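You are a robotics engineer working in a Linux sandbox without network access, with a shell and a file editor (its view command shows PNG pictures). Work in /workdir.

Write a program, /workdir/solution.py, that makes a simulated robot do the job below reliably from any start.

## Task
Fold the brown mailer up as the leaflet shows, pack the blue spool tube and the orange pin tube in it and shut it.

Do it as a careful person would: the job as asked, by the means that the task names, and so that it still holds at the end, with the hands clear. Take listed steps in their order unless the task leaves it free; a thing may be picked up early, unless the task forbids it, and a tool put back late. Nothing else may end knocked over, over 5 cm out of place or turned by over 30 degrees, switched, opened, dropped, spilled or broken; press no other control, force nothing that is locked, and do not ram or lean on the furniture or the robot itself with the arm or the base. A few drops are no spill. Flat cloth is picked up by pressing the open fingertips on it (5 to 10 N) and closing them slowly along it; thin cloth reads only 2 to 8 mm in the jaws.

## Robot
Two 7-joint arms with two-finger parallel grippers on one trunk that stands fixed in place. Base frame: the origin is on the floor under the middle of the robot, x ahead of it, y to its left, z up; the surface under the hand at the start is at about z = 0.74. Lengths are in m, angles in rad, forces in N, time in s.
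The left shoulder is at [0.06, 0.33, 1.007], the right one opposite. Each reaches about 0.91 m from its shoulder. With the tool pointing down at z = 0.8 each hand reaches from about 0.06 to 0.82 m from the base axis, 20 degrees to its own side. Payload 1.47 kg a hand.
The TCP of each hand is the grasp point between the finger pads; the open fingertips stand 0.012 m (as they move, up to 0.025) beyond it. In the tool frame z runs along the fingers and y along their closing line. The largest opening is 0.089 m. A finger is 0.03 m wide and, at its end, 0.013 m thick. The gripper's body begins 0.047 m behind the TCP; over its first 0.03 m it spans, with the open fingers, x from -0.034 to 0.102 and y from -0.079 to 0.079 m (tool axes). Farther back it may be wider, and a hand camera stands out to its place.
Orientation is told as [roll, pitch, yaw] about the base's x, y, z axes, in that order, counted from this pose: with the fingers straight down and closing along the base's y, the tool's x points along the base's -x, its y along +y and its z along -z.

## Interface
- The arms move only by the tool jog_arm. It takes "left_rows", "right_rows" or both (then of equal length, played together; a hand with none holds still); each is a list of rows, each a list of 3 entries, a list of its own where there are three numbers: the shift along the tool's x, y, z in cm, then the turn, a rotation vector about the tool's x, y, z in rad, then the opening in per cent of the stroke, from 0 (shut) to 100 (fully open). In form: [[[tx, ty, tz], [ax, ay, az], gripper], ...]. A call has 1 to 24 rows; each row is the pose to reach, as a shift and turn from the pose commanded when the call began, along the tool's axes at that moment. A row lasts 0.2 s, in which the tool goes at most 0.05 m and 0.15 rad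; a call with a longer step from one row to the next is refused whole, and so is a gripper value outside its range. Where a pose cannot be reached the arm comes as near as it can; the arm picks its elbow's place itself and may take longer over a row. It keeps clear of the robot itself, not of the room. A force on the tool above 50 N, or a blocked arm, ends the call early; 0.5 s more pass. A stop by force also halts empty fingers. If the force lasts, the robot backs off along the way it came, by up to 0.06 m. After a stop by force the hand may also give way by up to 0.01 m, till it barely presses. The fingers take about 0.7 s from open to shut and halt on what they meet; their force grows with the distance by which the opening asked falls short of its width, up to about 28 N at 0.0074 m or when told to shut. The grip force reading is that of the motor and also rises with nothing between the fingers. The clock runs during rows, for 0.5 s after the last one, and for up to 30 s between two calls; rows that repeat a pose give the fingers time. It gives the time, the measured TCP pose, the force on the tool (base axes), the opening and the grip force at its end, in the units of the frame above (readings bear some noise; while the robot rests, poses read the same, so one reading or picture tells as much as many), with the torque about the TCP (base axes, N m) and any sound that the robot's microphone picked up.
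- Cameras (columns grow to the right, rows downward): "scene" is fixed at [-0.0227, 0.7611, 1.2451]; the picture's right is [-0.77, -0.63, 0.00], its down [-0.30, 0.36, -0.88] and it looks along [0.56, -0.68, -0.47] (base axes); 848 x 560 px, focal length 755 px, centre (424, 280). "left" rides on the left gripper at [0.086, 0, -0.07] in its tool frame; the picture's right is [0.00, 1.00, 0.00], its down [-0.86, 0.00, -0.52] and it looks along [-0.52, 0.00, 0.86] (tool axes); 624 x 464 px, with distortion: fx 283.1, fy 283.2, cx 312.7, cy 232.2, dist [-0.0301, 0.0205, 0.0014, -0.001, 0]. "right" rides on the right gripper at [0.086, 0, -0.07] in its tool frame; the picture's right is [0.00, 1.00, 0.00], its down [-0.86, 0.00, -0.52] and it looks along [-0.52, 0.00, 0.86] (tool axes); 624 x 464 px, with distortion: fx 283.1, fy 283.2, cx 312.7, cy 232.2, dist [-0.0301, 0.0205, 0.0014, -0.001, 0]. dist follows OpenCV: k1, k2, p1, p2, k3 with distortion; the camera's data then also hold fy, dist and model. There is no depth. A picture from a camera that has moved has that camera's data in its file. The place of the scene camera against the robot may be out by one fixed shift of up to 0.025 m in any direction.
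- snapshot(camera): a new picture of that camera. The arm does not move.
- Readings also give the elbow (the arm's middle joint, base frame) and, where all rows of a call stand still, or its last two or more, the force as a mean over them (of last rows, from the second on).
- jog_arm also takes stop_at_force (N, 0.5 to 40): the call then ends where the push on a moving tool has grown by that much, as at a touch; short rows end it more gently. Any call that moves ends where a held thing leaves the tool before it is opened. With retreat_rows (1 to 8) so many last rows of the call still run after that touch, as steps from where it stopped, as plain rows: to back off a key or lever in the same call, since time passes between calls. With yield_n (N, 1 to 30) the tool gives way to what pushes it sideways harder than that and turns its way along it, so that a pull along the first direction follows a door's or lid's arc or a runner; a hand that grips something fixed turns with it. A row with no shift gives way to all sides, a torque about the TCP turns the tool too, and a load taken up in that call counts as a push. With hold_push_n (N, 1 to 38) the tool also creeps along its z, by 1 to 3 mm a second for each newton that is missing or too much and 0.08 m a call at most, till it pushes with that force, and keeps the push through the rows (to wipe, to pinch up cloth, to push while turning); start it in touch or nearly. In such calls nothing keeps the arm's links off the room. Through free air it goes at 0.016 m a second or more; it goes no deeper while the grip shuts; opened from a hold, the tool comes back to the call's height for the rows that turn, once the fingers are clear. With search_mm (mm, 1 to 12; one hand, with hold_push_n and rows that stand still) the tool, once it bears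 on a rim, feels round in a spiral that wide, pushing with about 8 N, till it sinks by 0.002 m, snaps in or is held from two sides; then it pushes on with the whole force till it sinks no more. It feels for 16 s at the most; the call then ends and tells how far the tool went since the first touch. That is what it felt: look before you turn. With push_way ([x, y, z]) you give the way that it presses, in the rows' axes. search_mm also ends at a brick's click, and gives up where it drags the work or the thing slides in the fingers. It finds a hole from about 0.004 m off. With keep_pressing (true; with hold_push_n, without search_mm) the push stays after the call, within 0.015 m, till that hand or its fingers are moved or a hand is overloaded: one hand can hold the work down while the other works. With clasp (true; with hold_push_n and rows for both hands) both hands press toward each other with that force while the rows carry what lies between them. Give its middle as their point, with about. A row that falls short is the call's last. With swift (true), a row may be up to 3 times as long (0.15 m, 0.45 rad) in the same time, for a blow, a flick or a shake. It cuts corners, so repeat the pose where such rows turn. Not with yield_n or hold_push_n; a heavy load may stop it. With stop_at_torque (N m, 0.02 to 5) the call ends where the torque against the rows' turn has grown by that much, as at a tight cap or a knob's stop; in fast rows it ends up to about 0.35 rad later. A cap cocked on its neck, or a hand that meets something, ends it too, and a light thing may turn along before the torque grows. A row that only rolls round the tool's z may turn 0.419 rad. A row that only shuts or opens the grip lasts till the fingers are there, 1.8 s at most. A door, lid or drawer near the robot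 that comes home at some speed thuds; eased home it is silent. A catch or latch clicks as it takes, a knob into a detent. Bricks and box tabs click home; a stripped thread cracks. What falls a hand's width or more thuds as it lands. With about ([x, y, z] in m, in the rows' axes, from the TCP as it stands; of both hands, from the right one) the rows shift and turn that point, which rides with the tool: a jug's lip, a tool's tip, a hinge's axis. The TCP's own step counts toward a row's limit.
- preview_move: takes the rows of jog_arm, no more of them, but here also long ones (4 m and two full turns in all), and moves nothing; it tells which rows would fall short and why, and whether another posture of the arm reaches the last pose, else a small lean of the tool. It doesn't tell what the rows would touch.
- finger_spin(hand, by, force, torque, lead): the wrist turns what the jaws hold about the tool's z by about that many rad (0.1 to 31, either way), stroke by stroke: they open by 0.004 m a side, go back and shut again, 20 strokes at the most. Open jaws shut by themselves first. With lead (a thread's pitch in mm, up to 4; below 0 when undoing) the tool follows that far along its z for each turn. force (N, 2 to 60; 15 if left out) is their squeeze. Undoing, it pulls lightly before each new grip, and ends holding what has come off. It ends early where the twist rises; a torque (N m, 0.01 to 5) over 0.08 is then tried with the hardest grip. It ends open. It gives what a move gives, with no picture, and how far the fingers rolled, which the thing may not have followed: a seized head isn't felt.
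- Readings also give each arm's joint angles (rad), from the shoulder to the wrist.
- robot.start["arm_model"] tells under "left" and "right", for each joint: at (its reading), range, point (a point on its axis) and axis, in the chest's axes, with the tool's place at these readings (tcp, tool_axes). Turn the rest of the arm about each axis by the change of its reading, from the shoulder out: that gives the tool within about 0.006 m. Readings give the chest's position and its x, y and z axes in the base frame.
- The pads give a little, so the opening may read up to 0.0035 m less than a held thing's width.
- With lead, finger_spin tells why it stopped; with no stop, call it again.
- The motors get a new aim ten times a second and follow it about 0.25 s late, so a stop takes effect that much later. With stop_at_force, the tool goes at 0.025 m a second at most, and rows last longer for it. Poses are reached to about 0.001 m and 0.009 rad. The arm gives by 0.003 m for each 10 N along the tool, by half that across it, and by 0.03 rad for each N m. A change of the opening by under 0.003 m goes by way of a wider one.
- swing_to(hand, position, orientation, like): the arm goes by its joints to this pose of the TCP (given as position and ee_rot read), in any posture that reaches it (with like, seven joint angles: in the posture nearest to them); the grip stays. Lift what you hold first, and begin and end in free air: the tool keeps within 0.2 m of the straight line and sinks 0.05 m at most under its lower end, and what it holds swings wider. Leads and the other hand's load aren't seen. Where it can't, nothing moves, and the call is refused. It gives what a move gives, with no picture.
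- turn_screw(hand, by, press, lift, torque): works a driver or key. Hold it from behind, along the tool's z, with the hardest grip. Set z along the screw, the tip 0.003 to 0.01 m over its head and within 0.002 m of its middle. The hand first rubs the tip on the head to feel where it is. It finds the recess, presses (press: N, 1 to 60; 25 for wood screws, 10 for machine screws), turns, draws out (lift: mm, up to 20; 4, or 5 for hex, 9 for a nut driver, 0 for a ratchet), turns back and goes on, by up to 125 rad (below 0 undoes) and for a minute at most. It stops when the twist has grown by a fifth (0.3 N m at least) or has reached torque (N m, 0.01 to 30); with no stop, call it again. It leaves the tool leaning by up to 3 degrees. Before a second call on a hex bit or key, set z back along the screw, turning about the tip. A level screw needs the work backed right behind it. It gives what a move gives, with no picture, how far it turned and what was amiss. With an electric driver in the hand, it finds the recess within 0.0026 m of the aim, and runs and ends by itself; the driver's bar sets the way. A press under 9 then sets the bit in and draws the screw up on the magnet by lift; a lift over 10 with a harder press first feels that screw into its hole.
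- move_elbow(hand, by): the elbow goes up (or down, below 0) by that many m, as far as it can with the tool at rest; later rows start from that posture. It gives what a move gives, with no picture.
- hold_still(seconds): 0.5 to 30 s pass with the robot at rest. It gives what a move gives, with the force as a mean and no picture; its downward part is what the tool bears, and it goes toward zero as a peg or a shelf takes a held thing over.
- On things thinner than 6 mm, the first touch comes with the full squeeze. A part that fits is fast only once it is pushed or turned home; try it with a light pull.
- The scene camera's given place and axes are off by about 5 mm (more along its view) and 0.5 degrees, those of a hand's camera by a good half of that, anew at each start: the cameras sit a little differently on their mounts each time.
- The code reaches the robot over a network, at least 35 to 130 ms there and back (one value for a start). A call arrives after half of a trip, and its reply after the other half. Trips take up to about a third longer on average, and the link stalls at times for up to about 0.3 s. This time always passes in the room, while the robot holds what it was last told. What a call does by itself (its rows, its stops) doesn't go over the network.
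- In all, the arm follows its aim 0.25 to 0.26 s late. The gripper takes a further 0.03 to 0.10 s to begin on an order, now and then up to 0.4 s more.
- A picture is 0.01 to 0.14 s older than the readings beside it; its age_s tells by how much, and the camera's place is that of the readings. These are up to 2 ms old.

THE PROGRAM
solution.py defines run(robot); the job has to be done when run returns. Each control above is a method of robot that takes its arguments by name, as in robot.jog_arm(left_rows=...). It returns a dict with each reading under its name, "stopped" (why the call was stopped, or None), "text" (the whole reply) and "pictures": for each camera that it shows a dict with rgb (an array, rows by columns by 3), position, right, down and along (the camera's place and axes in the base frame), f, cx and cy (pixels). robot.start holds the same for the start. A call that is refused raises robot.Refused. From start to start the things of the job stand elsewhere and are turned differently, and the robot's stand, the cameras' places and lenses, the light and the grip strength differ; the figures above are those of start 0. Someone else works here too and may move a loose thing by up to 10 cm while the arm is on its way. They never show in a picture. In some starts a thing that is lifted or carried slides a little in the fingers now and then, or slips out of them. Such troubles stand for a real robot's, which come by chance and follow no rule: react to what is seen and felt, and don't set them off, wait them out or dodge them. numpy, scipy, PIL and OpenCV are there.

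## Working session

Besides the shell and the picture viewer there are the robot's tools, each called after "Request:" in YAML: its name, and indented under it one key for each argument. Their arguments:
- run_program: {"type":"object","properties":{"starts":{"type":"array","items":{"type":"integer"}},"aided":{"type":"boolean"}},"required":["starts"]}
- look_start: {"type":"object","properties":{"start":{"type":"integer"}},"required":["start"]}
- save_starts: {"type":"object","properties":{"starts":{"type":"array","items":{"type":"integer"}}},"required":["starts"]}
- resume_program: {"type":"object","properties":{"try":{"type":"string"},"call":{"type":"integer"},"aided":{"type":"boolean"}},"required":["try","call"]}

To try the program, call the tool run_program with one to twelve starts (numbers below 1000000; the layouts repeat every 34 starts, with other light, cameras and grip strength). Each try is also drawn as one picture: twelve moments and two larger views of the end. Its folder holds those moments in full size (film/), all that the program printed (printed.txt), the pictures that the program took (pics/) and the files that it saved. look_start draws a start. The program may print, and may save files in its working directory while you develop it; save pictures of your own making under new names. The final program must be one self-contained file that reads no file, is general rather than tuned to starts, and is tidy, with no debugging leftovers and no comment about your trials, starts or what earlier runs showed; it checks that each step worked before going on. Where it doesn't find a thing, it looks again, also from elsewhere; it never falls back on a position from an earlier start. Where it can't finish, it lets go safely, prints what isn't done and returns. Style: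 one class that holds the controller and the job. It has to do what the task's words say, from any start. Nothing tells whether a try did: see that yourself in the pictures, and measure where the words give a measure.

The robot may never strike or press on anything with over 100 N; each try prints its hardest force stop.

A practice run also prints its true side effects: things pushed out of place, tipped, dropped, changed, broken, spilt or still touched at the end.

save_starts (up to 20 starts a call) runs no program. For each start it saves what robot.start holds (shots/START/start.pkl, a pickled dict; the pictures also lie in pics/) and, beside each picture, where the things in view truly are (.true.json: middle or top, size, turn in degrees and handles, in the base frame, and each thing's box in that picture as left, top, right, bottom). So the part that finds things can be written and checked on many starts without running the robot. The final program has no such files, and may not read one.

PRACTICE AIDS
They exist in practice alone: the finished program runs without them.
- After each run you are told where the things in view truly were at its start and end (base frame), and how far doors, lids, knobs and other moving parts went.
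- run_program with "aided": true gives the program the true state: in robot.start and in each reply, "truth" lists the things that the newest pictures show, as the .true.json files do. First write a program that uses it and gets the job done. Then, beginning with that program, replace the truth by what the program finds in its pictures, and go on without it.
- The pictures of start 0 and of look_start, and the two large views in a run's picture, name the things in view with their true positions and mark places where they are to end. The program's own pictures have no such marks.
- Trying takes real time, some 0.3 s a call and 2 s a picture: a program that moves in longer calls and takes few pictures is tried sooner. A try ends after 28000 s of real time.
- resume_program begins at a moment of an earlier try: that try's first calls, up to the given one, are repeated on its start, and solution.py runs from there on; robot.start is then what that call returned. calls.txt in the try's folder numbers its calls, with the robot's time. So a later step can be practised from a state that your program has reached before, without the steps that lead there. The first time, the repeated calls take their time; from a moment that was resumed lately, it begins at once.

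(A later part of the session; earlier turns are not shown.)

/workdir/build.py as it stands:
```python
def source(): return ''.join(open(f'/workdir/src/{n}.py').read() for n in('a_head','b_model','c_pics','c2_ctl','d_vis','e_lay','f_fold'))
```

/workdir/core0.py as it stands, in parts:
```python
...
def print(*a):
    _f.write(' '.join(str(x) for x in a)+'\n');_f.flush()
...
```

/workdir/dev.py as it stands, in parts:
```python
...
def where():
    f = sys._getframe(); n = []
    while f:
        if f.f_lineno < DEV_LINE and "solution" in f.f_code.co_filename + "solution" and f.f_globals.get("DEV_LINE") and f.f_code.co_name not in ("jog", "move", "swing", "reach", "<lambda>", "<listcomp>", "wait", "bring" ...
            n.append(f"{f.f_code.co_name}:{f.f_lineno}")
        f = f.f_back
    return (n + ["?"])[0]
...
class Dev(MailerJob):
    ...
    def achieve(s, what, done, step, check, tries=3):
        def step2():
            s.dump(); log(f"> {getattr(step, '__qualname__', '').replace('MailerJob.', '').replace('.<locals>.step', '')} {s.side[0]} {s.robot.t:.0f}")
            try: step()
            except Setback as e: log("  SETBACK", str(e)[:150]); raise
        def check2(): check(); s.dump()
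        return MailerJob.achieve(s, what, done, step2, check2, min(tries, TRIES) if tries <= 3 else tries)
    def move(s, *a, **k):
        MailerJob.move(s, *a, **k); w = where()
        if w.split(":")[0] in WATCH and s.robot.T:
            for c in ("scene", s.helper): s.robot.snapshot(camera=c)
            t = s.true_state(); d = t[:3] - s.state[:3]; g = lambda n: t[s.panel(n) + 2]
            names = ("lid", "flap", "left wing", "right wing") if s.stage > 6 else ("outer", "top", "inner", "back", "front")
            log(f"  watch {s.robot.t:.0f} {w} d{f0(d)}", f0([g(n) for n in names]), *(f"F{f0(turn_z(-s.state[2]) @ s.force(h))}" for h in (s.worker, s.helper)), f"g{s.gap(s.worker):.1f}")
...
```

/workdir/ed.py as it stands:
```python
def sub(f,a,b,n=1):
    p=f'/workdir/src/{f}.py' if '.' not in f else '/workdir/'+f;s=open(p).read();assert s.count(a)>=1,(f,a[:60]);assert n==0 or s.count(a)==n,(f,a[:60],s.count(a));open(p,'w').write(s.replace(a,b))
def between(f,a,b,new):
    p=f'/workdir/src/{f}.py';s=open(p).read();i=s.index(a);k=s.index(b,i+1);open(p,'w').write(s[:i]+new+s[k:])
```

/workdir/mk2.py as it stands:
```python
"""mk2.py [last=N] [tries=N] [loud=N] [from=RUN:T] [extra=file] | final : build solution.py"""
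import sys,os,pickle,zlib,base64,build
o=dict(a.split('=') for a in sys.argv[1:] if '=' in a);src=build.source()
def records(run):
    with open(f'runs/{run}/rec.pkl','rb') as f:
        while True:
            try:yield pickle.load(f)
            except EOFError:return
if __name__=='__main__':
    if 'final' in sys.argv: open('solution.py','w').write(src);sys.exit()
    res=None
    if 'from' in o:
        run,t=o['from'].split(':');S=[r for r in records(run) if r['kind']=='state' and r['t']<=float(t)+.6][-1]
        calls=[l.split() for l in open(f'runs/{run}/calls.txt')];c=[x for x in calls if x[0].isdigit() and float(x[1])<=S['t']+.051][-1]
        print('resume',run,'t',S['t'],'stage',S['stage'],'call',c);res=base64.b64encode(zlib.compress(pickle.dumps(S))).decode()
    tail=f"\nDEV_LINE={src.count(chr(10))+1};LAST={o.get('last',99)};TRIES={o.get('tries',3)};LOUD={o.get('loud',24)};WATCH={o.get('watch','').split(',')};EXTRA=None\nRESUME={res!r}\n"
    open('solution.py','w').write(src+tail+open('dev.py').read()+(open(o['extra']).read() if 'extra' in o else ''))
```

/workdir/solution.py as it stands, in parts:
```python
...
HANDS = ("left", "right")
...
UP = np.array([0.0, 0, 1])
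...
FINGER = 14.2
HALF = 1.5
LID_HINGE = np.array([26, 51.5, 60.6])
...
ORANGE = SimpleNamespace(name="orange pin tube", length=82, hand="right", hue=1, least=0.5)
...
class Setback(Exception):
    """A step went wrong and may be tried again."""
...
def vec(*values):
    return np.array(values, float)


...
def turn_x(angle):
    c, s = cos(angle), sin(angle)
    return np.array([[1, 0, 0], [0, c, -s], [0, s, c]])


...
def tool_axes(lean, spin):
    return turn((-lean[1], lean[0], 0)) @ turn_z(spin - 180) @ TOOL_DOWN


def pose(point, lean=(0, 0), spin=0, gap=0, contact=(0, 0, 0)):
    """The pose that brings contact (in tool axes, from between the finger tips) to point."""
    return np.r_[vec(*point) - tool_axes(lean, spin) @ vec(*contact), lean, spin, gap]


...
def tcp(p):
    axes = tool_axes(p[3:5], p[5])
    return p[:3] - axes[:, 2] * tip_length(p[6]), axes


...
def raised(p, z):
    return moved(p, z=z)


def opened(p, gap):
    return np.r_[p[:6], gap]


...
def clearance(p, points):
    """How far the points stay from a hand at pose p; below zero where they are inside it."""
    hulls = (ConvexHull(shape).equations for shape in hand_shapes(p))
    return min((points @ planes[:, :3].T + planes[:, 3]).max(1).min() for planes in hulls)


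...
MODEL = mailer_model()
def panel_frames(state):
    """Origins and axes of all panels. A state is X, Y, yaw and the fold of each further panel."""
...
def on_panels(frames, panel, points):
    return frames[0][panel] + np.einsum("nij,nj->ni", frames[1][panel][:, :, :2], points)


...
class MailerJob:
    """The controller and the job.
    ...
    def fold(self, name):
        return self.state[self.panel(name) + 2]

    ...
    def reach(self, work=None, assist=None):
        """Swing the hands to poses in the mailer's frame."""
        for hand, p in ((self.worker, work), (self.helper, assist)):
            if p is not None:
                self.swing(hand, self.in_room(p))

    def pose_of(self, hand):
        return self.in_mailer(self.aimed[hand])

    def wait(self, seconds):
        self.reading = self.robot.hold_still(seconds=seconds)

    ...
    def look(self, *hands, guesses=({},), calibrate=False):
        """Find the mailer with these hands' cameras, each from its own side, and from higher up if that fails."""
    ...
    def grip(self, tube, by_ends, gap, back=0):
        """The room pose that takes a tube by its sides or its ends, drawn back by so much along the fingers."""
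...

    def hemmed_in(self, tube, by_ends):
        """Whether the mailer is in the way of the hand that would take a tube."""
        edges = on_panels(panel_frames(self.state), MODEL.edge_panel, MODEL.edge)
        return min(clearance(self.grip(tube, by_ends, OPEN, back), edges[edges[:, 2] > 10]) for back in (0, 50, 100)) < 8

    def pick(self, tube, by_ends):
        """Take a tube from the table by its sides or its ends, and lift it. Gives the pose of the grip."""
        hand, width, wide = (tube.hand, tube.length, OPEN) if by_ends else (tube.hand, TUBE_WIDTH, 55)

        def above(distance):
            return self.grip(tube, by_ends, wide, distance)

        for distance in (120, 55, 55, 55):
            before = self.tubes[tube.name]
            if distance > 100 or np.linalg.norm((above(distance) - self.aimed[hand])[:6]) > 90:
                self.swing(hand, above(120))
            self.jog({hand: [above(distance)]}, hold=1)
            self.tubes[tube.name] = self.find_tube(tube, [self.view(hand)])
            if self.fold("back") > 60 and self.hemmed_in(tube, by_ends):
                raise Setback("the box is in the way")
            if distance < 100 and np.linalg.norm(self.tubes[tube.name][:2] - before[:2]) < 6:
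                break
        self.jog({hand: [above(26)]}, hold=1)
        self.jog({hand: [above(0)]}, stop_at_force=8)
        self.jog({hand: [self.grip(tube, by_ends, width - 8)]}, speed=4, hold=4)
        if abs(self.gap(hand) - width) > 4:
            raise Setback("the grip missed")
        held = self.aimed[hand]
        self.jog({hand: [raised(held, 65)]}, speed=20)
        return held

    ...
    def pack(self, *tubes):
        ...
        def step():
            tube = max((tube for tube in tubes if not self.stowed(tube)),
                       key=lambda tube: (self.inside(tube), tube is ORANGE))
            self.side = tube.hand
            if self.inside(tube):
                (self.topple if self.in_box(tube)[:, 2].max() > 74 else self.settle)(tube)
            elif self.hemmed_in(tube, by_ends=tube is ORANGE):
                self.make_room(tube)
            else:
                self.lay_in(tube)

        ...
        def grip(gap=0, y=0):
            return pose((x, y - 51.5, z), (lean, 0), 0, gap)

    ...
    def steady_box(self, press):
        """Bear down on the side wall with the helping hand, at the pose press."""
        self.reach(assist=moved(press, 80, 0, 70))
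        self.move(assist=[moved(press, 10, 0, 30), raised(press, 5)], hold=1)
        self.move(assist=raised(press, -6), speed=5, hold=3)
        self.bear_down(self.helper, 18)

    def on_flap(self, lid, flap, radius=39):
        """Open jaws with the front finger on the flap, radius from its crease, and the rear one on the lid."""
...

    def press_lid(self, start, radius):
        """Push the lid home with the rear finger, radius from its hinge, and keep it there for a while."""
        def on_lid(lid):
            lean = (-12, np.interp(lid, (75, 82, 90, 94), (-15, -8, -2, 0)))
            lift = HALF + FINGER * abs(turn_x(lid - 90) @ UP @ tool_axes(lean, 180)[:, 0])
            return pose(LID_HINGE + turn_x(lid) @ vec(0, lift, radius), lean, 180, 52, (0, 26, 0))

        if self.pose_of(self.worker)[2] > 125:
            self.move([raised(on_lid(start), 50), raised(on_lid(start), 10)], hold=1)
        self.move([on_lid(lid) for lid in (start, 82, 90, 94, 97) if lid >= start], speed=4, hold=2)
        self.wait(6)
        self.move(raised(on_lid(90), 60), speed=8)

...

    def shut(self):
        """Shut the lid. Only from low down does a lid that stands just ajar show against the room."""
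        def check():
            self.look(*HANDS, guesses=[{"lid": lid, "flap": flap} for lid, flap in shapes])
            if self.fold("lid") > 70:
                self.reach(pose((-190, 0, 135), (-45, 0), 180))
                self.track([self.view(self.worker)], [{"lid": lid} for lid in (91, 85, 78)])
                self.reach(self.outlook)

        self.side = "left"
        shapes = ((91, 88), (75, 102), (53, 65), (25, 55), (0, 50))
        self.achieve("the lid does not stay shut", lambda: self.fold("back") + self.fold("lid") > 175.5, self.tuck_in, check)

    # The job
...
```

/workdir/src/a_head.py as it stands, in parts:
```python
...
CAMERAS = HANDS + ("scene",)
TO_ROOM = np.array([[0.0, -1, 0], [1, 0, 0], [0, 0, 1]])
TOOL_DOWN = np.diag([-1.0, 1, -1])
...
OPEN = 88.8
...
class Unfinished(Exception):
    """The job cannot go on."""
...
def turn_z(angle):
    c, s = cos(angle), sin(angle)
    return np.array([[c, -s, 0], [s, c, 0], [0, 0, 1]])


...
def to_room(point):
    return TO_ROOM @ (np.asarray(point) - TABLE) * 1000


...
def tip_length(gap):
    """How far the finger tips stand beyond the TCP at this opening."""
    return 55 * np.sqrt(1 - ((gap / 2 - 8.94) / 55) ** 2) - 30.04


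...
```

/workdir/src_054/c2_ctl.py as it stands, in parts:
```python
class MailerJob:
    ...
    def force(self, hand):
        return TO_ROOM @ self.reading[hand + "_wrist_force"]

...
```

```bash
cd /workdir; grep -h "track" runs/055*/log.txt | grep "tuck=" | awk '{for(i=1;i<=NF;i++) if($i~/^tuck=/) printf "%s ",$i}' ; echo; cat calls.py | head -20; python3 calls.py 055_start117 820 860 | cut -c1-170; echo; python3 calls.py 055_start114 735 800 | grep -E "tuck_in|press" | cut -c1-170
```

```text
tuck=59? tuck=49? tuck=47 tuck=86 tuck=86? tuck=56? tuck=47? tuck=46 tuck=85/88 tuck=85? tuck=57? tuck=51? tuck=50 tuck=82/88 tuck=81? tuck=57? tuck=46? tuck=44 tuck=87 tuck=87? tuck=57? tuck=46? tuck=45/47 tuck=83/88 tuck=81? tuck=56? tuck=49? tuck=47 tuck=76/88 tuck=79? tuck=55? tuck=47? tuck=46 tuck=84/88 tuck=84? tuck=55? tuck=45? tuck=46 tuck=55? tuck=44? tuck=44 tuck=86 tuck=86 tuck=57? tuck=50? tuck=49 tuck=87 tuck=87 tuck=56? tuck=47? tuck=46 tuck=46/-7 tuck=46/-9 tuck=56? tuck=48? tuck=48 tuck=84/88 tuck=82? 
"""calls.py run t0 t1 : calls with tip (mailer frame, canonical side), force, gap"""
import sys,build,numpy as np
exec(build.source())
from mk2 import records
run=sys.argv[1];t0,t1=map(float,sys.argv[2:4])
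f1=lambda v:'('+' '.join(f'{x:.1f}' for x in v)+')'
f0=lambda v:'('+' '.join(f'{x:.0f}' for x in v)+')'
for r in records(run):
    if r['kind']=='call' and t0<=r['r']['t']<=t1:
        R=r['r'];st=r['state'];M=turn_z(-st[2]);k=vec(1 if r['side']=='left' else -1,1,1);out=[]
        for h in (HANDS if r['side']=='left' else HANDS[::-1]):
            ax=TO_ROOM@Rotation.from_euler('xyz',R[h+'_ee_rot']).as_matrix()@TOOL_DOWN;g=min(OPEN,1000*R[h+'_finger_gap'])
            tip=M@(to_room(R[h+'_position'])+ax[:,2]*tip_length(g)-np.r_[st[:2],0])*k;F=M@TO_ROOM@R[h+'_wrist_force']*k
            mv=h+'_rows' in r['kw'] or r['kw'].get('hand')==h
            if mv or np.linalg.norm(F)>2.5:out.append(f"{h[0].upper() if mv else h[0]}{f1(tip)} F{f0(F)}"+(f" g{g:.1f}" if g>.8 else ''))
        print(f"{R['t']:.1f} {r['at']}",*out,(R['stopped'] or '')[:60],'CLICK' if 'click' in R['text'] else '')
821.1 look:842 R(170.3 -0.5 285.5) F(0 -0 -0)  
823.3 steady_box:1569 R(177.2 -8.1 134.8) F(1 0 -1)  
824.9 steady_box:1570 R(97.9 -9.2 69.5) F(-1 0 -0) g40.3  
826.6 steady_box:1571 R(97.7 -7.7 58.8) F(-0 0 1) g40.3  
828.2 steady_box:1572 R(96.5 -7.3 58.0) F(3 -5 16) g41.5  
829.5 steady_box:1572 R(96.5 -7.6 58.1) F(1 -1 16) g40.8  
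830.9 steady_box:1572 R(97.1 -7.7 58.1) F(1 -2 17) g40.8  
832.1 tuck_in:1605 L(-170.4 29.2 239.7) F(-0 -0 0) r(97.2 -7.8 58.1) F(1 -1 17) g40.8  
834.2 tuck_in:1610 L(26.1 56.0 196.6) F(-0 -0 0) g56.2 r(97.2 -7.6 58.0) F(1 -1 17) g40.8  
837.0 tuck_in:1612 L(26.7 38.0 156.4) F(-1 -0 3) g56.3 r(97.2 -7.6 58.0) F(1 -4 17) g40.8  
840.8 tuck_in:1613 L(24.8 -11.1 111.7) F(-4 3 16) g60.2 r(97.3 -7.6 58.0) F(1 -2 17) g40.8  
842.3 tuck_in:1616 L(25.5 -10.9 108.1) F(-7 -0 21) g59.7 r(97.3 -7.7 58.0) F(1 -2 17) g40.8  
843.9 tuck_in:1617 L(25.5 -11.0 102.0) F(-7 0 25) g61.2 r(97.3 -7.6 58.0) F(1 -2 16) g40.8  
845.6 tuck_in:1619 L(25.7 -24.0 94.1) F(-3 7 14) g68.6 r(97.5 -7.6 57.9) F(1 -3 17) g40.8  
848.4 press_lid:1597 L(26.7 -45.1 57.8) F(-1 -4 3) g53.2 r(97.5 -7.4 57.9) F(1 -2 16) g40.8  
854.9 press_lid:1598 l(26.9 -44.9 57.3) F(-1 -4 4) g51.4 r(97.5 -7.3 57.9) F(1 -1 16) g40.8  
855.7 press_lid:1599 L(26.9 -45.3 58.0) F(0 -1 2) g52.2 stopped in row 1 (left hand): the held thing left the tool;  
858.0 press_lid:1599 L(26.3 -41.4 122.1) F(0 0 0) g51.3 R(97.2 -7.5 57.6) F(2 -1 17) g41.1  
859.2 tuck_in:1621 L(-27.8 -29.3 131.6) F(-2 -1 4) g26.3 R(97.4 -11.9 58.4) F(-1 -0 1) g40.3 stopped in row 3 (right hand): the held thing left the tool; 

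767.9 tuck_in:1605 L(-169.6 30.4 240.2) F(0 1 0) r(97.0 -8.4 58.5) F(1 -1 17) g41.2  
770.1 tuck_in:1610 L(26.5 56.9 196.7) F(0 -1 0) g56.0 r(97.0 -8.5 58.4) F(0 -1 18) g40.9  
772.9 tuck_in:1612 L(25.8 37.7 156.4) F(1 0 3) g56.2 r(97.1 -8.5 58.4) F(0 -0 18) g41.4  
777.2 tuck_in:1613 L(25.1 -17.2 98.4) F(0 1 3) g51.9 r(97.1 -8.5 58.3) F(1 -1 18) g40.8  
778.8 tuck_in:1616 L(25.6 -18.2 92.3) F(-1 -2 5) g49.9 r(97.1 -8.6 58.3) F(0 -1 17) g40.8  
780.5 tuck_in:1617 L(26.4 -20.0 83.4) F(-0 -2 5) g49.9 r(97.1 -8.6 58.3) F(1 -0 17) g40.8  
782.2 tuck_in:1619 L(25.8 -28.4 77.2) F(-2 2 3) g37.9 r(97.1 -8.7 58.2) F(1 -0 17) g40.8  
785.1 press_lid:1597 L(26.4 -40.0 60.7) F(-0 0 8) g53.3 r(97.1 -8.7 58.2) F(1 -0 18) g40.8  
791.7 press_lid:1598 l(26.4 -40.0 60.6) F(-0 1 7) g53.3 r(97.1 -8.7 58.2) F(-0 1 18) g40.8  
794.1 press_lid:1599 L(25.9 -40.4 124.7) F(-0 -0 0) g52.5 r(97.1 -8.7 58.2) F(0 -1 18) g40.8  
795.5 tuck_in:1621 L(-55.0 -25.0 140.7) F(-2 1 1) g17.2 R(97.4 -13.5 60.5) F(-0 0 0) g39.6 stopped in row 4 (right hand): the held thing left the tool; 
798.2 tuck_in:1621 L(-165.7 0.5 159.2) F(0 -0 -0) R(190.5 1.4 159.4) F(0 1 -0)  
```

View /workdir/runs/055_start117/film.png

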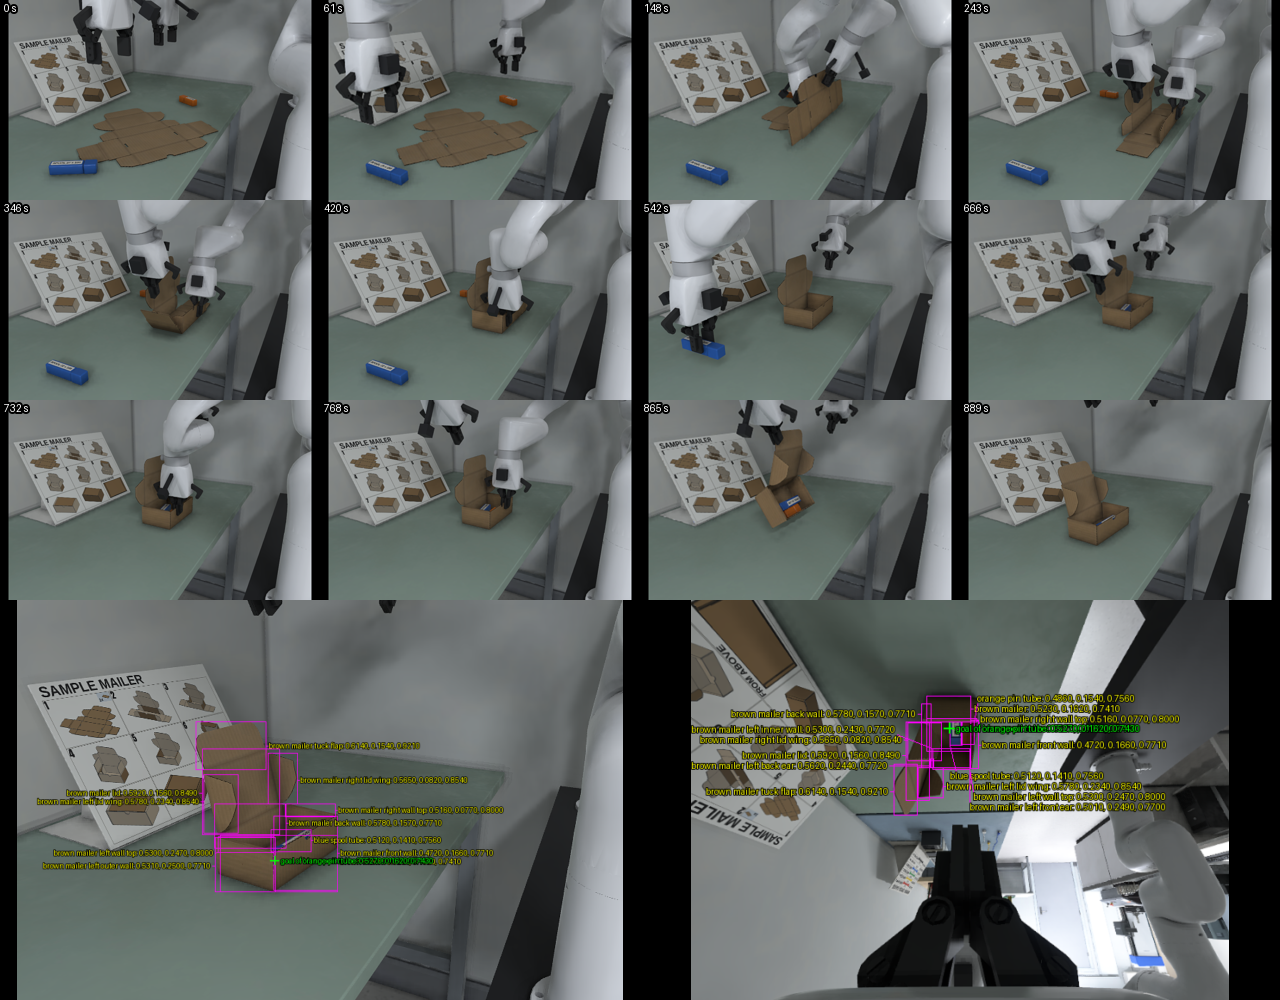

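```bash
cd /workdir; cat > x6.py <<'E'

def _move(s, *a, **k):
    Dev.move0(s, *a, **k)
    if np.linalg.norm(s.force(s.worker)) > 12:
        for c in CAMERAS: s.robot.snapshot(camera=c)
        raise Unfinished("jam")
Dev.move0 = Dev.move; Dev.move = _move
E
sed -i 's/"wait", "bring"/"wait", "_move", "bring"/' dev.py; python3 mk2.py from=055_start117:821.2 watch=tuck_in extra=x6.py tries=1
```

```text
resume 055_start117 t 821.1 stage 9 call ['455', '821.1', 's', 'snapshot']
```

Request:
resume_program:
  try: "055_start117"
  call: 455
  aided: true

```text
start 117: the program ran to its end; ended at 858 s after 20 calls; force stops 0; side effects: none; picture: runs/056_start117/film.png
truly, at the start (base frame, m): brown mailer middle [0.458, 0.203, 0.741], turned -125.0 degrees; blue spool tube middle [0.544, 0.433, 0.753], turned -149.0 degrees; brown mailer inside top [0.461, 0.2, 0.743], turned -125.0 degrees; orange pin tube middle [0.483, -0.143, 0.753], turned -25.0 degrees; brown mailer right lid wing middle [0.534, 0.03, 0.741], turned to 0.0 degrees (shut 90.0, open 0.0); brown mailer right back ear middle [0.462, 0.069, 0.741], turned to 0.0 degrees (shut 90.0, open 0.0); brown mailer left front ear middle [0.454, 0.336, 0.741], turned to -0.0 degrees (shut 90.0, open 0.0); brown mailer lid middle [0.59, 0.111, 0.741], turned to -0.0 degrees (shut 90.0, open 0.0); brown mailer back wall middle [0.524, 0.156, 0.741], turned to -0.0 degrees (shut 90.0, open 0.0); brown mailer right outer wall middle [0.39, 0.106, 0.741], turned to -0.0 degrees (shut 90.0, open 0.0); brown mailer right wall top middle [0.372, 0.079, 0.741], turned to -0.0 degrees (shut 90.0, open 0.0); brown mailer tuck flap middle [0.652, 0.068, 0.741], turned to -0.0 degrees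 (shut 90.0, open 0.0); brown mailer right inner wall middle [0.354, 0.052, 0.741], turned to -0.0 degrees (shut 90.0, open 0.0); brown mailer left wall top middle [0.544, 0.327, 0.741], turned to -0.0 degrees (shut 90.0, open 0.0); brown mailer left inner wall middle [0.562, 0.353, 0.741], turned to -0.0 degrees (shut 90.0, open 0.0); brown mailer left outer wall middle [0.525, 0.3, 0.741], turned to -0.0 degrees (shut 90.0, open 0.0)
truly, at the end (base frame, m): brown mailer middle [0.492, 0.033, 0.741], turned -93.0 degrees; blue spool tube middle [0.524, 0.032, 0.756], turned 86.0 degrees; brown mailer inside top [0.496, 0.033, 0.743], turned -93.0 degrees; orange pin tube middle [0.476, 0.025, 0.756], turned -128.0 degrees; brown mailer tuck flap middle [0.527, 0.032, 0.918], turned to 47.5 degrees (shut 90.0, open 0.0); brown mailer left lid wing middle [0.527, 0.107, 0.851], turned to 94.5 degrees (shut 90.0, open 0.0); brown mailer right lid wing middle [0.52, -0.046, 0.851], turned to 88.2 degrees (shut 90.0, open 0.0); brown mailer left wall top middle [0.496, 0.118, 0.8], turned to 90.4 degrees (shut 90.0, open 0.0); brown mailer right wall top middle [0.488, -0.052, 0.801], turned to 88.6 degrees (shut 90.0, open 0.0); brown mailer lid middle [0.545, 0.031, 0.85], turned to -1.4 degrees (shut 90.0, open 0.0); brown mailer left outer wall middle [0.496, 0.122, 0.771], turned to 89.5 degrees (shut 90.0, open 0.0); brown mailer left inner wall middle [0.496, 0.115, 0.772], turned to 88.9 degrees (shut 90.0, open 0.0); brown mailer right outer wall middle [0.488, -0.055, 0.771], turned to 89.5 degrees (shut 90.0, open 0.0); brown mailer left back ear middle [0.525, 0.117, 0.769], turned to 89.4 degrees (shut 90.0, open 0.0); brown mailer left front ear middle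 [0.467, 0.12, 0.77], turned to 89.4 degrees (shut 90.0, open 0.0); brown mailer right inner wall middle [0.489, -0.048, 0.772], turned to 90.6 degrees (shut 90.0, open 0.0)
truly, parts that move: brown mailer right lid wing turns from 90 (shut) to 0 (open) degrees: 0 at the start, -0.1 to 151.3 on the way, 88.2 at the end; brown mailer right back ear turns from 90 (shut) to 0 (open) degrees: 0 at the start, -34.2 to 159.7 on the way, 89.4 at the end; brown mailer left front ear turns from 90 (shut) to 0 (open) degrees: -0 at the start, -3.5 to 161 on the way, 89.4 at the end; brown mailer lid turns from 90 (shut) to 0 (open) degrees: -0 at the start, -4 to 15.5 on the way, -1.4 at the end; brown mailer back wall turns from 90 (shut) to 0 (open) degrees: -0 at the start, -0 to 149.9 on the way, 90.1 at the end; brown mailer right outer wall turns from 90 (shut) to 0 (open) degrees: -0 at the start, -0 to 90.5 on the way, 89.5 at the end; brown mailer right wall top turns from 90 (shut) to 0 (open) degrees: -0 at the start, -12.9 to 92.5 on the way, 88.6 at the end; brown mailer tuck flap turns from 90 (shut) to 0 (open) degrees: -0 at the start, -0 to 105.8 on the way, 47.5 at the end
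Stopped: the lid does not stay shut. Not done: shut the lid.
```

```bash
cd /workdir; sed -f f.sed runs/056_start117/log.txt | cut -c1-190; head -3 runs/056_start117/calls.txt
```

```text
== 9 shut the lid t=832 real=1153
> tuck_in l 832
  SETBACK the hand does not bear on the card
  track 851 (-33.7 493.6 -2.4) err(-0.7 1.6 0.6) sh0.99 tuck=46 lw=90/94 li=93/89 rt=91/89
PRINT Stopped: the lid does not stay shut. Not done: shut the lid.
== end t=858 real=1178
1 2.1 s swing_to
2 9.2 s swing_to
3 9.2 s snapshot
```

```bash
cd /workdir; cat > t25.py <<'E'
import glob,sys,build,numpy as np
exec(build.source())
from mk2 import records
for d in sorted(glob.glob('runs/05[015]*')):
    run=d[5:];R=list(records(run));out=[];T=None
    for r in R:
        if r['kind']=='truth' and not out:T=r
        if r['kind']=='call' and r['at'].startswith('tuck_in') and len(out)<7:
            a=r['r'];st=r['state'];M=turn_z(-st[2]);h='left'
            ax=TO_ROOM@Rotation.from_euler('xyz',a[h+'_ee_rot']).as_matrix()@TOOL_DOWN;g=min(OPEN,1000*a[h+'_finger_gap'])
            tip=M@(to_room(a[h+'_position'])+ax[:,2]*tip_length(g)-np.r_[st[:2],0]);F=M@TO_ROOM@a[h+'_wrist_force']
            out.append(f"({tip[1]:.0f} {tip[2]:.0f}) F{F[1]:.0f},{F[2]:.0f} g{g:.0f}")
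    if out:
        e=T['est']-T['true'];print(run[:3],run[9:],np.round(e[:3],1),'bw lid flap',np.round(T['est'][4:7],1),'w',np.round(T['true'][[9,15]]),'|',*out[2:6])
E
python3 t25.py | sed 's/  */ /g'
```

```text
050 12 [-0.7 0.5 0.1] bw lid flap [90.8 -1.2 46.2] w [93. 92.] | (38 155) F-1,4 g56 (-18 99) F1,3 g53 (-18 91) F-2,4 g49 (-19 83) F-3,6 g49
050 16 [-2. 1.1 0.1] bw lid flap [91.1 -1.3 46.5] w [93. 92.] | (37 155) F-0,2 g56 (-19 97) F-2,2 g51 (-17 91) F-2,4 g49 (-19 84) F-4,7 g49
050 17 [-1.2 0.7 0.4] bw lid flap [88.4 2.6 47.3] w [91. 92.] | (36 154) F-1,3 g57 (-16 98) F1,3 g52 (-17 92) F-1,5 g49 (-19 83) F-2,5 g49
050 19 [-0.9 0.6 -0.3] bw lid flap [89.9 0.3 47.4] w [91. 93.] | (37 156) F-1,3 g56 (-18 98) F1,2 g53 (-18 92) F-2,4 g50 (-19 83) F-3,6 g50
050 20 [-0.9 1.5 0.5] bw lid flap [90.2 -1.3 48.3] w [91. 92.] | (38 156) F-0,4 g56 (-18 97) F-2,2 g51 (-16 91) F0,1 g50 (-17 91) F-1,3 g50
050 21 [0.1 1.2 0. ] bw lid flap [90.5 -1.4 45.4] w [93. 89.] | (38 155) F-0,3 g56 (-18 98) F0,2 g52 (-17 92) F-2,4 g50 (-18 84) F-3,6 g49
050 26 [-0.7 -0.1 0.4] bw lid flap [91.3 -1.7 47.9] w [92. 92.] | (37 156) F-1,4 g56 (-18 98) F-1,4 g51 (-18 92) F-1,4 g49 (-19 83) F-2,6 g49
050 29 [-1.6 0.3 -0.1] bw lid flap [90.1 -0.1 43.5] w [91. 91.] | (36 155) F0,2 g56 (-18 100) F-2,4 g53 (-17 92) F-2,4 g50 (-20 84) F-3,6 g50
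051 25 [-1.3 1.4 0.1] bw lid flap [90.2 -0.6 46.4] w [92. 92.] | (37 155) F0,3 g56 (-17 98) F0,3 g52 (-18 92) F-1,5 g49 (-19 83) F-2,5 g49
051 27 [-1.9 -0.4 -0.5] bw lid flap [90.1 -1.8 47.7] w [89. 91.] | (39 156) F-1,3 g56 (-17 98) F0,2 g52 (-17 92) F-2,5 g49 (-19 83) F-2,5 g49
051 28 [-2.2 0.2 -0.5] bw lid flap [90.1 0.5 46.8] w [91. 93.] | (35 155) F0,3 g56 (-17 97) F1,3 g51 (-18 91) F-2,5 g49 (-20 82) F-1,5 g49
051 30 [-1. -0.2 -0.4] bw lid flap [89.6 2. 45.9] w [93. 92.] | (34 154) F-1,3 g57 (-18 98) F-0,4 g51 (-18 92) F-1,5 g50 (-20 82) F-2,5 g50
051 31 [-1.8 0.5 0.3] bw lid flap [90.7 -1.1 45.8] w [92. 92.] | (37 155) F1,3 g57 (-19 98) F-1,4 g52 (-17 92) F-3,6 g50 (-20 83) F-3,6 g48
051 33 [-0.3 -0.5 -0.1] bw lid flap [91.6 -1.6 46.4] w [92. 92.] | (37 156) F0,2 g57 (-18 99) F-2,5 g53 (-18 92) F-2,5 g49 (-20 84) F-4,6 g50
051 35 [-1.3 2.1 0.4] bw lid flap [89.8 -1.4 47.5] w [90. 91.] | (40 157) F-1,4 g56 (-17 98) F1,3 g51 (-17 92) F-1,5 g48 (-18 83) F-1,5 g48
051 41 [-1.8 1.2 0.4] bw lid flap [91.1 -1.2 48.1] w [93. 93.] | (37 155) F-1,4 g56 (-19 99) F-1,4 g53 (-19 92) F-2,5 g49 (-20 83) F-3,6 g49
051 47 [-0.4 0.2 0.1] bw lid flap [90.8 -1.2 47.3] w [91. 91.] | (37 157) F0,3 g56 (-18 98) F0,3 g52 (-17 92) F-2,6 g49 (-20 82) F-2,5 g49
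051 52 [-0.7 -0. 0.3] bw lid flap [89.6 1.4 44.7] w [92. 94.] | (36 155) F-1,3 g56 (-18 98) F-1,4 g53 (-18 92) F-2,5 g50 (-19 83) F-2,6 g50
051 57 [-0.7 0.3 0.2] bw lid flap [89.7 -1.2 44.3] w [90. 91.] | (39 154) F0,3 g57 (-17 99) F-0,5 g52 (-17 92) F-2,5 g50 (-19 83) F-2,6 g50
055 104 [2.1 0.8 0.4] bw lid flap [90.4 -0.9 46.7] w [93. 90.] | (38 156) F-0,3 g56 (-17 99) F1,4 g51 (-17 92) F-2,4 g49 (-19 87) F-2,2 g50
055 105 [-1.4 0.9 0.6] bw lid flap [91. -1. 46.2] w [93. 92.] | (38 156) F-1,3 g57 (-18 98) F-2,2 g52 (-16 93) F-1,3 g48 (-18 82) F-2,2 g46
055 106 [-0.3 1.1 0.4] bw lid flap [90.6 -1.9 50.2] w [91. 91.] | (38 157) F0,2 g56 (-18 100) F0,3 g52 (-18 94) F-1,2 g52 (-16 92) F-2,5 g50
055 107 [ 0.2 1.6 -0.4] bw lid flap [90.8 -1. 43.8] w [92. 92.] | (38 156) F-1,4 g57 (-17 99) F-1,4 g51 (-17 93) F0,4 g49 (-19 85) F-3,6 g49
055 108 [-0.8 -0.2 -0. ] bw lid flap [90.7 -1. 44.7] w [92. 92.] | (37 156) F-1,3 g57 (-19 97) F-2,3 g51 (-16 92) F-2,5 g50 (-18 84) F-1,6 g50
055 110 [ 0.2 0.2 -0.3] bw lid flap [88.6 2. 47.5] w [90. 92.] | (35 156) F-1,3 g57 (-17 98) F-2,3 g51 (-16 92) F-1,5 g49 (-17 85) F-3,6 g49
055 111 [-2.6 0.8 -0.1] bw lid flap [90.3 -0.7 45.5] w [92. 91.] | (37 157) F-1,2 g56 (-18 99) F-2,4 g49 (-18 92) F-1,5 g50 (-19 83) F-1,6 g49
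055 112 [-0.9 1.5 0.4] bw lid flap [90.8 -1.7 45.7] w [91. 91.] | (38 157) F-1,2 g57 (-17 99) F-1,3 g52 (-17 96) F0,2 g48 (-17 91) F-2,5 g49
055 113 [-0.8 1.8 -0.5] bw lid flap [90.3 -1. 43.9] w [92. 92.] | (38 155) F-0,4 g56 (-17 99) F1,3 g52 (-17 92) F-2,6 g49 (-19 83) F-3,6 g49
055 114 [-1.1 0.8 -0.2] bw lid flap [91. -1.3 48.8] w [92. 93.] | (38 156) F0,3 g56 (-17 98) F1,3 g52 (-18 92) F-2,5 g50 (-20 83) F-2,5 g50
055 117 [-0.2 1. 0.5] bw lid flap [90.2 -0.7 46.2] w [92. 92.] | (38 156) F-0,3 g56 (-11 112) F3,16 g60 (-11 108) F-0,21 g60 (-11 102) F0,25 g61
055 118 [-0.9 1. 0.4] bw lid flap [89.2 1.3 47.9] w [91. 90.] | (36 155) F-0,3 g56 (-17 99) F1,3 g50 (-18 92) F-2,5 g49 (-19 83) F-3,5 g49
```

```bash
cd /workdir; cat > /tmp/e3.py <<'E'
from ed import *
between('f_fold','    def press_lid(self','    def shut(self)','''    def ease(self, way, speed, limit=12):
        """Move the lid on by a way of poses, unless it binds."""
        self.move(way, speed=speed, hold=3)
        if np.linalg.norm(self.force(self.worker)) > limit:
            raise Setback("the lid binds")

    def press_lid(self, start, radius):
        """Push the lid home with the rear finger, radius from its hinge, and keep it there for a while."""
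        def on_lid(lid):
            lean = (-12, np.interp(lid, (75, 82, 90, 94), (-15, -8, -2, 0)))
            lift = HALF + FINGER * abs(turn_x(lid - 90) @ UP @ tool_axes(lean, 180)[:, 0])
            return pose(LID_HINGE + turn_x(lid) @ vec(0, lift, radius), lean, 180, 52, (0, 26, 0))

        if self.pose_of(self.worker)[2] > 125:
            self.move([raised(on_lid(start), 50), raised(on_lid(start), 10)], hold=1)
        self.ease([on_lid(lid) for lid in (start, 82, 90, 94, 97) if lid >= start], 4, 20)
        self.wait(6)
        self.move(raised(on_lid(90), 30), speed=8)

    def tuck_flap(self, lid, flap):
        """Turn the lid down with open jaws: the front finger folds the flap in while the rear one drives the lid."""
        above = self.on_flap(lid, flap)
        self.move([pose((-60, 40, 260), (-10, 0), 180), raised(above, 45), raised(above, 10)], hold=1)
        self.ease([above] + [self.on_flap(lid + 2, a) for a in (70, 80, 92, 106) if a > flap], 8)
        if lid < 48:
            self.ease([self.on_flap(a, 108) for a in (15, 28, 40, 50) if a > lid + 2], 8)
        self.ease(self.on_flap(55, 114, 37), 6)
        self.ease([self.on_flap(59, 114, 36), self.on_flap(63, 114, 34)], 6, 16)
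        last = self.on_flap(74, 103, 18)
        self.ease([self.on_flap(68, 111, 27), last], 6, 16)
        self.press_lid(75, np.linalg.norm((last[:3] + tcp(last)[1][:, 1] * last[6] / 2 - LID_HINGE)[1:]))

    def close_lid(self):
        lid = self.fold("back") + self.fold("lid") - 90
        self.steady_box(pose((97, -8, 65), (20, 0), 0, 40))
        self.reach(pose((-170, 30, 240), (-10, 0), 180))
        try:
            if lid > 66:
                self.press_lid(lid, 70)
            else:
                self.tuck_flap(lid, self.fold("flap"))
        finally:
            loose = opened(raised(self.pose_of(self.worker), 10), OPEN)
            self.move([loose, pose((10, 0, 225), (-12, 0), 180, OPEN)], speed=20)
        self.move(pose((-170, 0, 240), (-20, 0), 180),
                  [raised(self.pose_of(self.helper), 40), pose((190, 0, 200), (10, 0), 0, 40)])

''')
sub('f_fold','self.tuck_in, check)','self.close_lid, check, 4)')
sub('f_fold','(25, 55), (0, 50))','(25, 55), (12, 52), (0, 50))')
sub('f_fold','''        self.achieve("the lid does not stay shut", lambda: self.fold("back") + self.fold("lid") > 175.5, self.close_lid''','''        self.achieve("the lid does not stay shut", lambda: self.fold("back") + self.fold("lid") > 175.5,
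                     self.close_lid''')
between('e_lay','    def hemmed_in','    def pick','''    def elbow_room(self, tube, by_ends):
        """How far the mailer stays from the hand that would take a tube."""
        edges = on_panels(panel_frames(self.state), MODEL.edge_panel, MODEL.edge)
        return min(clearance(self.grip(tube, by_ends, OPEN, back), edges[edges[:, 2] > 10]) for back in (0, 50, 100))

''')
sub('e_lay','self.hemmed_in(tube, by_ends):','self.elbow_room(tube, by_ends) < 5:')
sub('e_lay','self.hemmed_in(tube, by_ends=tube is ORANGE):','self.elbow_room(tube, by_ends=tube is ORANGE) < 15:')
sub('f.sed','s/tuck_in://','s/tuck_flap://')
E
PYTHONPATH=. python3 /tmp/e3.py; sed -i 's/"wait", "_move", "bring"/"wait", "_move", "ease", "_ease", "bring"/' dev.py; cat > x6.py <<'E'

# abort the n-th eased move of each try (list), after a fresh look
def _ease(s, way, speed, limit=12):
    s.n += 1
    if s.cuts and s.n == s.cuts[0][0]:
        k = s.cuts.pop(0)[1]; MailerJob.ease(s, np.atleast_2d(way)[:k], speed, limit); s.n = 0; raise Setback("injected")
    MailerJob.ease(s, way, speed, limit)
Dev.ease = _ease
def EXTRA(job):
    job.n = 0; job.cuts = CUTS; job.look(*HANDS); job.run()
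E
python3 mk2.py from=055_start117:821.2 watch=tuck_flap,press_lid extra=x6.py tries=4; echo "CUTS=[(2,2)]" >> solution.py;  sed -f f.sed runs/055_start105/log.txt | sed -n 5,16p | cut -c1-150; python3 calls.py 055_start105 58 67
```

```text
resume 055_start117 t 821.1 stage 9 call ['455', '821.1', 's', 'snapshot']
  edge 447.5 sides [-570.  630.] home [-40.  487.5   0. ] mounts (2.6 0.3 -1.6 -0.1 0.0 -0.2) (0.1 -0.3 -1.9 0.2 0.0 -0.1) (6.5 0.7 6.4 -0.1 -0.4 -0.2
== 1 lay out the blank t=15 real=28
> park l 15
  tube blue 22 l (-289 547 -2 0 0) err(-1.9 -0.2 -0.1 -0.0 0.0) 
  tube blue 24 l (-289 547 178 0 0) err(-2.3 0.4 -0.4 -0.0 0.0) 
  tube blue 40 l (-425 566 90 0 0) err(-0.4 -0.1 0.3 -0.0 0.0) 
> park l 40
  tube oran 43 r (263 612 61 0 0) err(-2.8 -2.3 -0.7 -0.0 0.0) 
  tube oran 45 r (273 608 81 0 0) err(6.9 -6.4 19.4 -0.0 0.0) 
  tube oran 47 r (266 614 62 0 0) NONE 
  tube oran 54 lrs (267 615 59 0 0) err(1.0 0.8 -3.5 -0.0 0.0) 
  tube oran 61 r (273 608 81 0 0) err(7.1 -6.1 19.2 -0.0 0.0) 
59.6 pick:1084 R(194.1 119.6 129.6) F(-1 0 1) g54.9  
60.9 pick:1085 R(194.7 119.5 63.7) F(0 1 -0) g54.9  
62.8 pick:1091 R(203.1 116.7 35.7) F(1 0 1) g54.9  
64.6 pick:1092 R(202.3 116.5 21.4) F(-0 0 0) g54.9 stopped in row 1 (right hand): the force on the tool changed 
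66.2 back_off:690 L(-369.0 -285.3 151.9) F(-0 -0 -1) g60.2  
67.0 back_off:691 L(-368.9 -285.5 151.5) F(-1 0 0) g60.2  
```

Request:
resume_program:
  try: "055_start117"
  call: 455
  aided: true

```text
start 117: the program ran to its end; ended at 996 s after 130 calls; force stops 0; side effects: none; picture: runs/057_start117/film.png
truly, at the start (base frame, m): brown mailer middle [0.458, 0.203, 0.741], turned -125.0 degrees; blue spool tube middle [0.544, 0.433, 0.753], turned -149.0 degrees; brown mailer inside top [0.461, 0.2, 0.743], turned -125.0 degrees; orange pin tube middle [0.483, -0.143, 0.753], turned -25.0 degrees; brown mailer right lid wing middle [0.534, 0.03, 0.741], turned to 0.0 degrees (shut 90.0, open 0.0); brown mailer right back ear middle [0.462, 0.069, 0.741], turned to 0.0 degrees (shut 90.0, open 0.0); brown mailer left front ear middle [0.454, 0.336, 0.741], turned to -0.0 degrees (shut 90.0, open 0.0); brown mailer lid middle [0.59, 0.111, 0.741], turned to -0.0 degrees (shut 90.0, open 0.0); brown mailer back wall middle [0.524, 0.156, 0.741], turned to -0.0 degrees (shut 90.0, open 0.0); brown mailer right outer wall middle [0.39, 0.106, 0.741], turned to -0.0 degrees (shut 90.0, open 0.0); brown mailer right wall top middle [0.372, 0.079, 0.741], turned to -0.0 degrees (shut 90.0, open 0.0); brown mailer tuck flap middle [0.652, 0.068, 0.741], turned to -0.0 degrees (shut 90.0, open 0.0); brown mailer right inner wall middle [0.354, 0.052, 0.741], turned to -0.0 degrees (shut 90.0, open 0.0); brown mailer left wall top middle [0.544, 0.327, 0.741], turned to -0.0 degrees (shut 90.0, open 0.0); brown mailer left inner wall middle [0.562, 0.353, 0.741], turned to -0.0 degrees (shut 90.0, open 0.0); brown mailer left outer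 wall middle [0.525, 0.3, 0.741], turned to -0.0 degrees (shut 90.0, open 0.0)
truly, at the end (base frame, m): brown mailer middle [0.491, 0.034, 0.741], turned -92.0 degrees; blue spool tube middle [0.523, 0.033, 0.756], turned 87.0 degrees; orange pin tube middle [0.476, 0.025, 0.756], turned -128.0 degrees; brown mailer right wall top middle [0.488, -0.051, 0.8], turned to 89.0 degrees (shut 90.0, open 0.0); brown mailer left wall top middle [0.494, 0.119, 0.8], turned to 90.2 degrees (shut 90.0, open 0.0); brown mailer right lid wing middle [0.485, -0.044, 0.79], turned to 88.6 degrees (shut 90.0, open 0.0); brown mailer left lid wing middle [0.49, 0.109, 0.79], turned to 94.3 degrees (shut 90.0, open 0.0); brown mailer right outer wall middle [0.488, -0.055, 0.771], turned to 89.5 degrees (shut 90.0, open 0.0); brown mailer left outer wall middle [0.494, 0.122, 0.771], turned to 89.5 degrees (shut 90.0, open 0.0); brown mailer lid middle [0.493, 0.034, 0.811], turned to 76.5 degrees (shut 90.0, open 0.0); brown mailer tuck flap middle [0.443, 0.035, 0.796], turned to 100.4 degrees (shut 90.0, open 0.0); brown mailer front wall middle [0.439, 0.035, 0.771], turned to 89.4 degrees (shut 90.0, open 0.0); brown mailer back wall middle [0.542, 0.032, 0.771], turned to 91.3 degrees (shut 90.0, open 0.0)
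truly, parts that move: brown mailer right lid wing turns from 90 (shut) to 0 (open) degrees: 0 at the start, 0 to 89.7 on the way, 88.6 at the end; brown mailer right back ear turns from 90 (shut) to 0 (open) degrees: 0 at the start, 0 to 90.1 on the way, 89.5 at the end; brown mailer left front ear turns from 90 (shut) to 0 (open) degrees: -0 at the start, -0 to 89.4 on the way, 89.4 at the end; brown mailer lid turns from 90 (shut) to 0 (open) degrees: -0 at the start, -1.4 to 76.7 on the way, 76.5 at the end; brown mailer back wall turns from 90 (shut) to 0 (open) degrees: -0 at the start, -0 to 91.3 on the way, 91.3 at the end; brown mailer right outer wall turns from 90 (shut) to 0 (open) degrees: -0 at the start, -0 to 90.4 on the way, 89.5 at the end; brown mailer right wall top turns from 90 (shut) to 0 (open) degrees: -0 at the start, -0 to 89 on the way, 89 at the end; brown mailer tuck flap turns from 90 (shut) to 0 (open) degrees: -0 at the start, -0 to 115.4 on the way, 100.4 at the end
Stopped: the lid does not stay shut. Not done: shut the lid.
```

```bash
cd /workdir; sed -f f.sed runs/057_start117/log.txt | cut -c1-150
```

```text
  track 832 (-33.5 493.6 -2.5) err(-0.5 1.6 0.5) sh0.99 tuck=46 lw=89/94 lt=93/90 li=92/89 rt=94/89
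== 9 shut the lid t=832 real=5
> close_lid l 832
 846 1610 d(0 -2 1) (-1 48 94 88) F(-0 0 0) F(0 -2 16) g56.5
 849 1611 d(0 -2 1) (5 100 94 88) F(-1 -0 2) F(1 -0 17) g56.5
 852 1613 d(0 -2 1) (22 109 94 88) F(0 -1 3) F(1 -2 17) g43.5
  SETBACK injected
  track 862 (-33.7 493.6 -2.5) err(-0.7 1.6 -0.5) sh0.93 lid=8 tuck=60 lw=90/94 lt=93 li=93/89 rt=94/89
> close_lid l 862
 878 1610 d(1 -2 0) (8 61 94 88) F(1 -1 -1) F(1 -1 18) g55.9
 882 1611 d(1 -2 0) (14 104 94 88) F(-0 -0 3) F(-0 -2 18) g42.5
 885 1613 d(1 -2 0) (43 112 94 89) F(-0 0 3) F(1 -1 19) g50.7
 887 1614 d(1 -2 0) (49 115 94 89) F(0 -1 5) F(1 -2 17) g48.6
 888 1615 d(1 -2 0) (56 115 94 89) F(0 -2 6) F(2 -2 18) g49.3
 890 1617 d(-0 -2 0) (70 108 94 89) F(1 1 2) F(1 -1 18) g38.2
 893 P1603 d(-0 -2 0) (77 100 94 89) F(0 11 17) F(1 -1 18) g56.2
  SETBACK the lid binds
  track 905 (-33.6 493.3 -2.2) err(0.4 1.3 -0.2) sh0.53 lid=76 tuck=92/101 lw=90/94 lt=93/90 li=93? rt=94/89
  track 910 (-35.7 492.8 -2.3) err(-1.7 0.8 -0.3) sh0.95 lid=77 tuck=93/101 lw=90/94 lt=93 li=93? rt=94/89
> close_lid l 912
 925 P1602 d(2 -1 0) (76 101 94 89) F(-1 0 0) F(-1 -0 15) g52.1
 928 P1603 d(2 -1 0) (77 100 94 89) F(0 10 16) F(0 -1 15) g56.3
 936 P1605 d(2 -1 0) (77 100 94 89) F(-1 -0 1) F(-1 -1 16) g52.4
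   940 close_lid:1632 lF(-2 2 1) g35.2 rF(-2 -0 0) g40.0 row 3 (right hand): LEFT
  track 944 (-33.9 493.0 -2.1) err(0.1 1.0 -0.1) sh0.54 lid=76 tuck=89/100 lw=90/94 lt=93/90 li=93? rt=94/89
  track 950 (-34.9 491.0 -2.4) err(-0.9 -1.0 -0.4) sh0.94 lid=77 tuck=89/100 lw=90/94 lo=87 li=93? rt=94/89
> close_lid l 952
 964 P1602 d(1 1 0) (76 101 94 89) F(0 -0 0) F(-0 0 17) g51.9
 968 P1603 d(1 1 0) (77 100 94 89) F(-0 10 16) F(0 0 17) g56.3
 976 P1605 d(1 -0 0) (77 100 94 89) F(0 -0 0) F(0 -1 16) g52.5
   979 close_lid:1632 lF(-2 2 1) g35.1 rF(-1 -2 3) g40.1 row 3 (right hand): LEFT
  track 984 (-34.0 492.6 -1.9) err(0.0 1.6 0.1) sh0.51 lid=76 tuck=99 lw=90/94 lt=93 li=93? rt=94/89
  track 990 (-36.7 491.8 -2.2) err(-2.7 0.8 -0.2) sh0.94 lid=77 tuck=100 lw=90/94 li=93? rt=94/89
PRINT Stopped: the lid does not stay shut. Not done: shut the lid.
== end t=996 real=236
```

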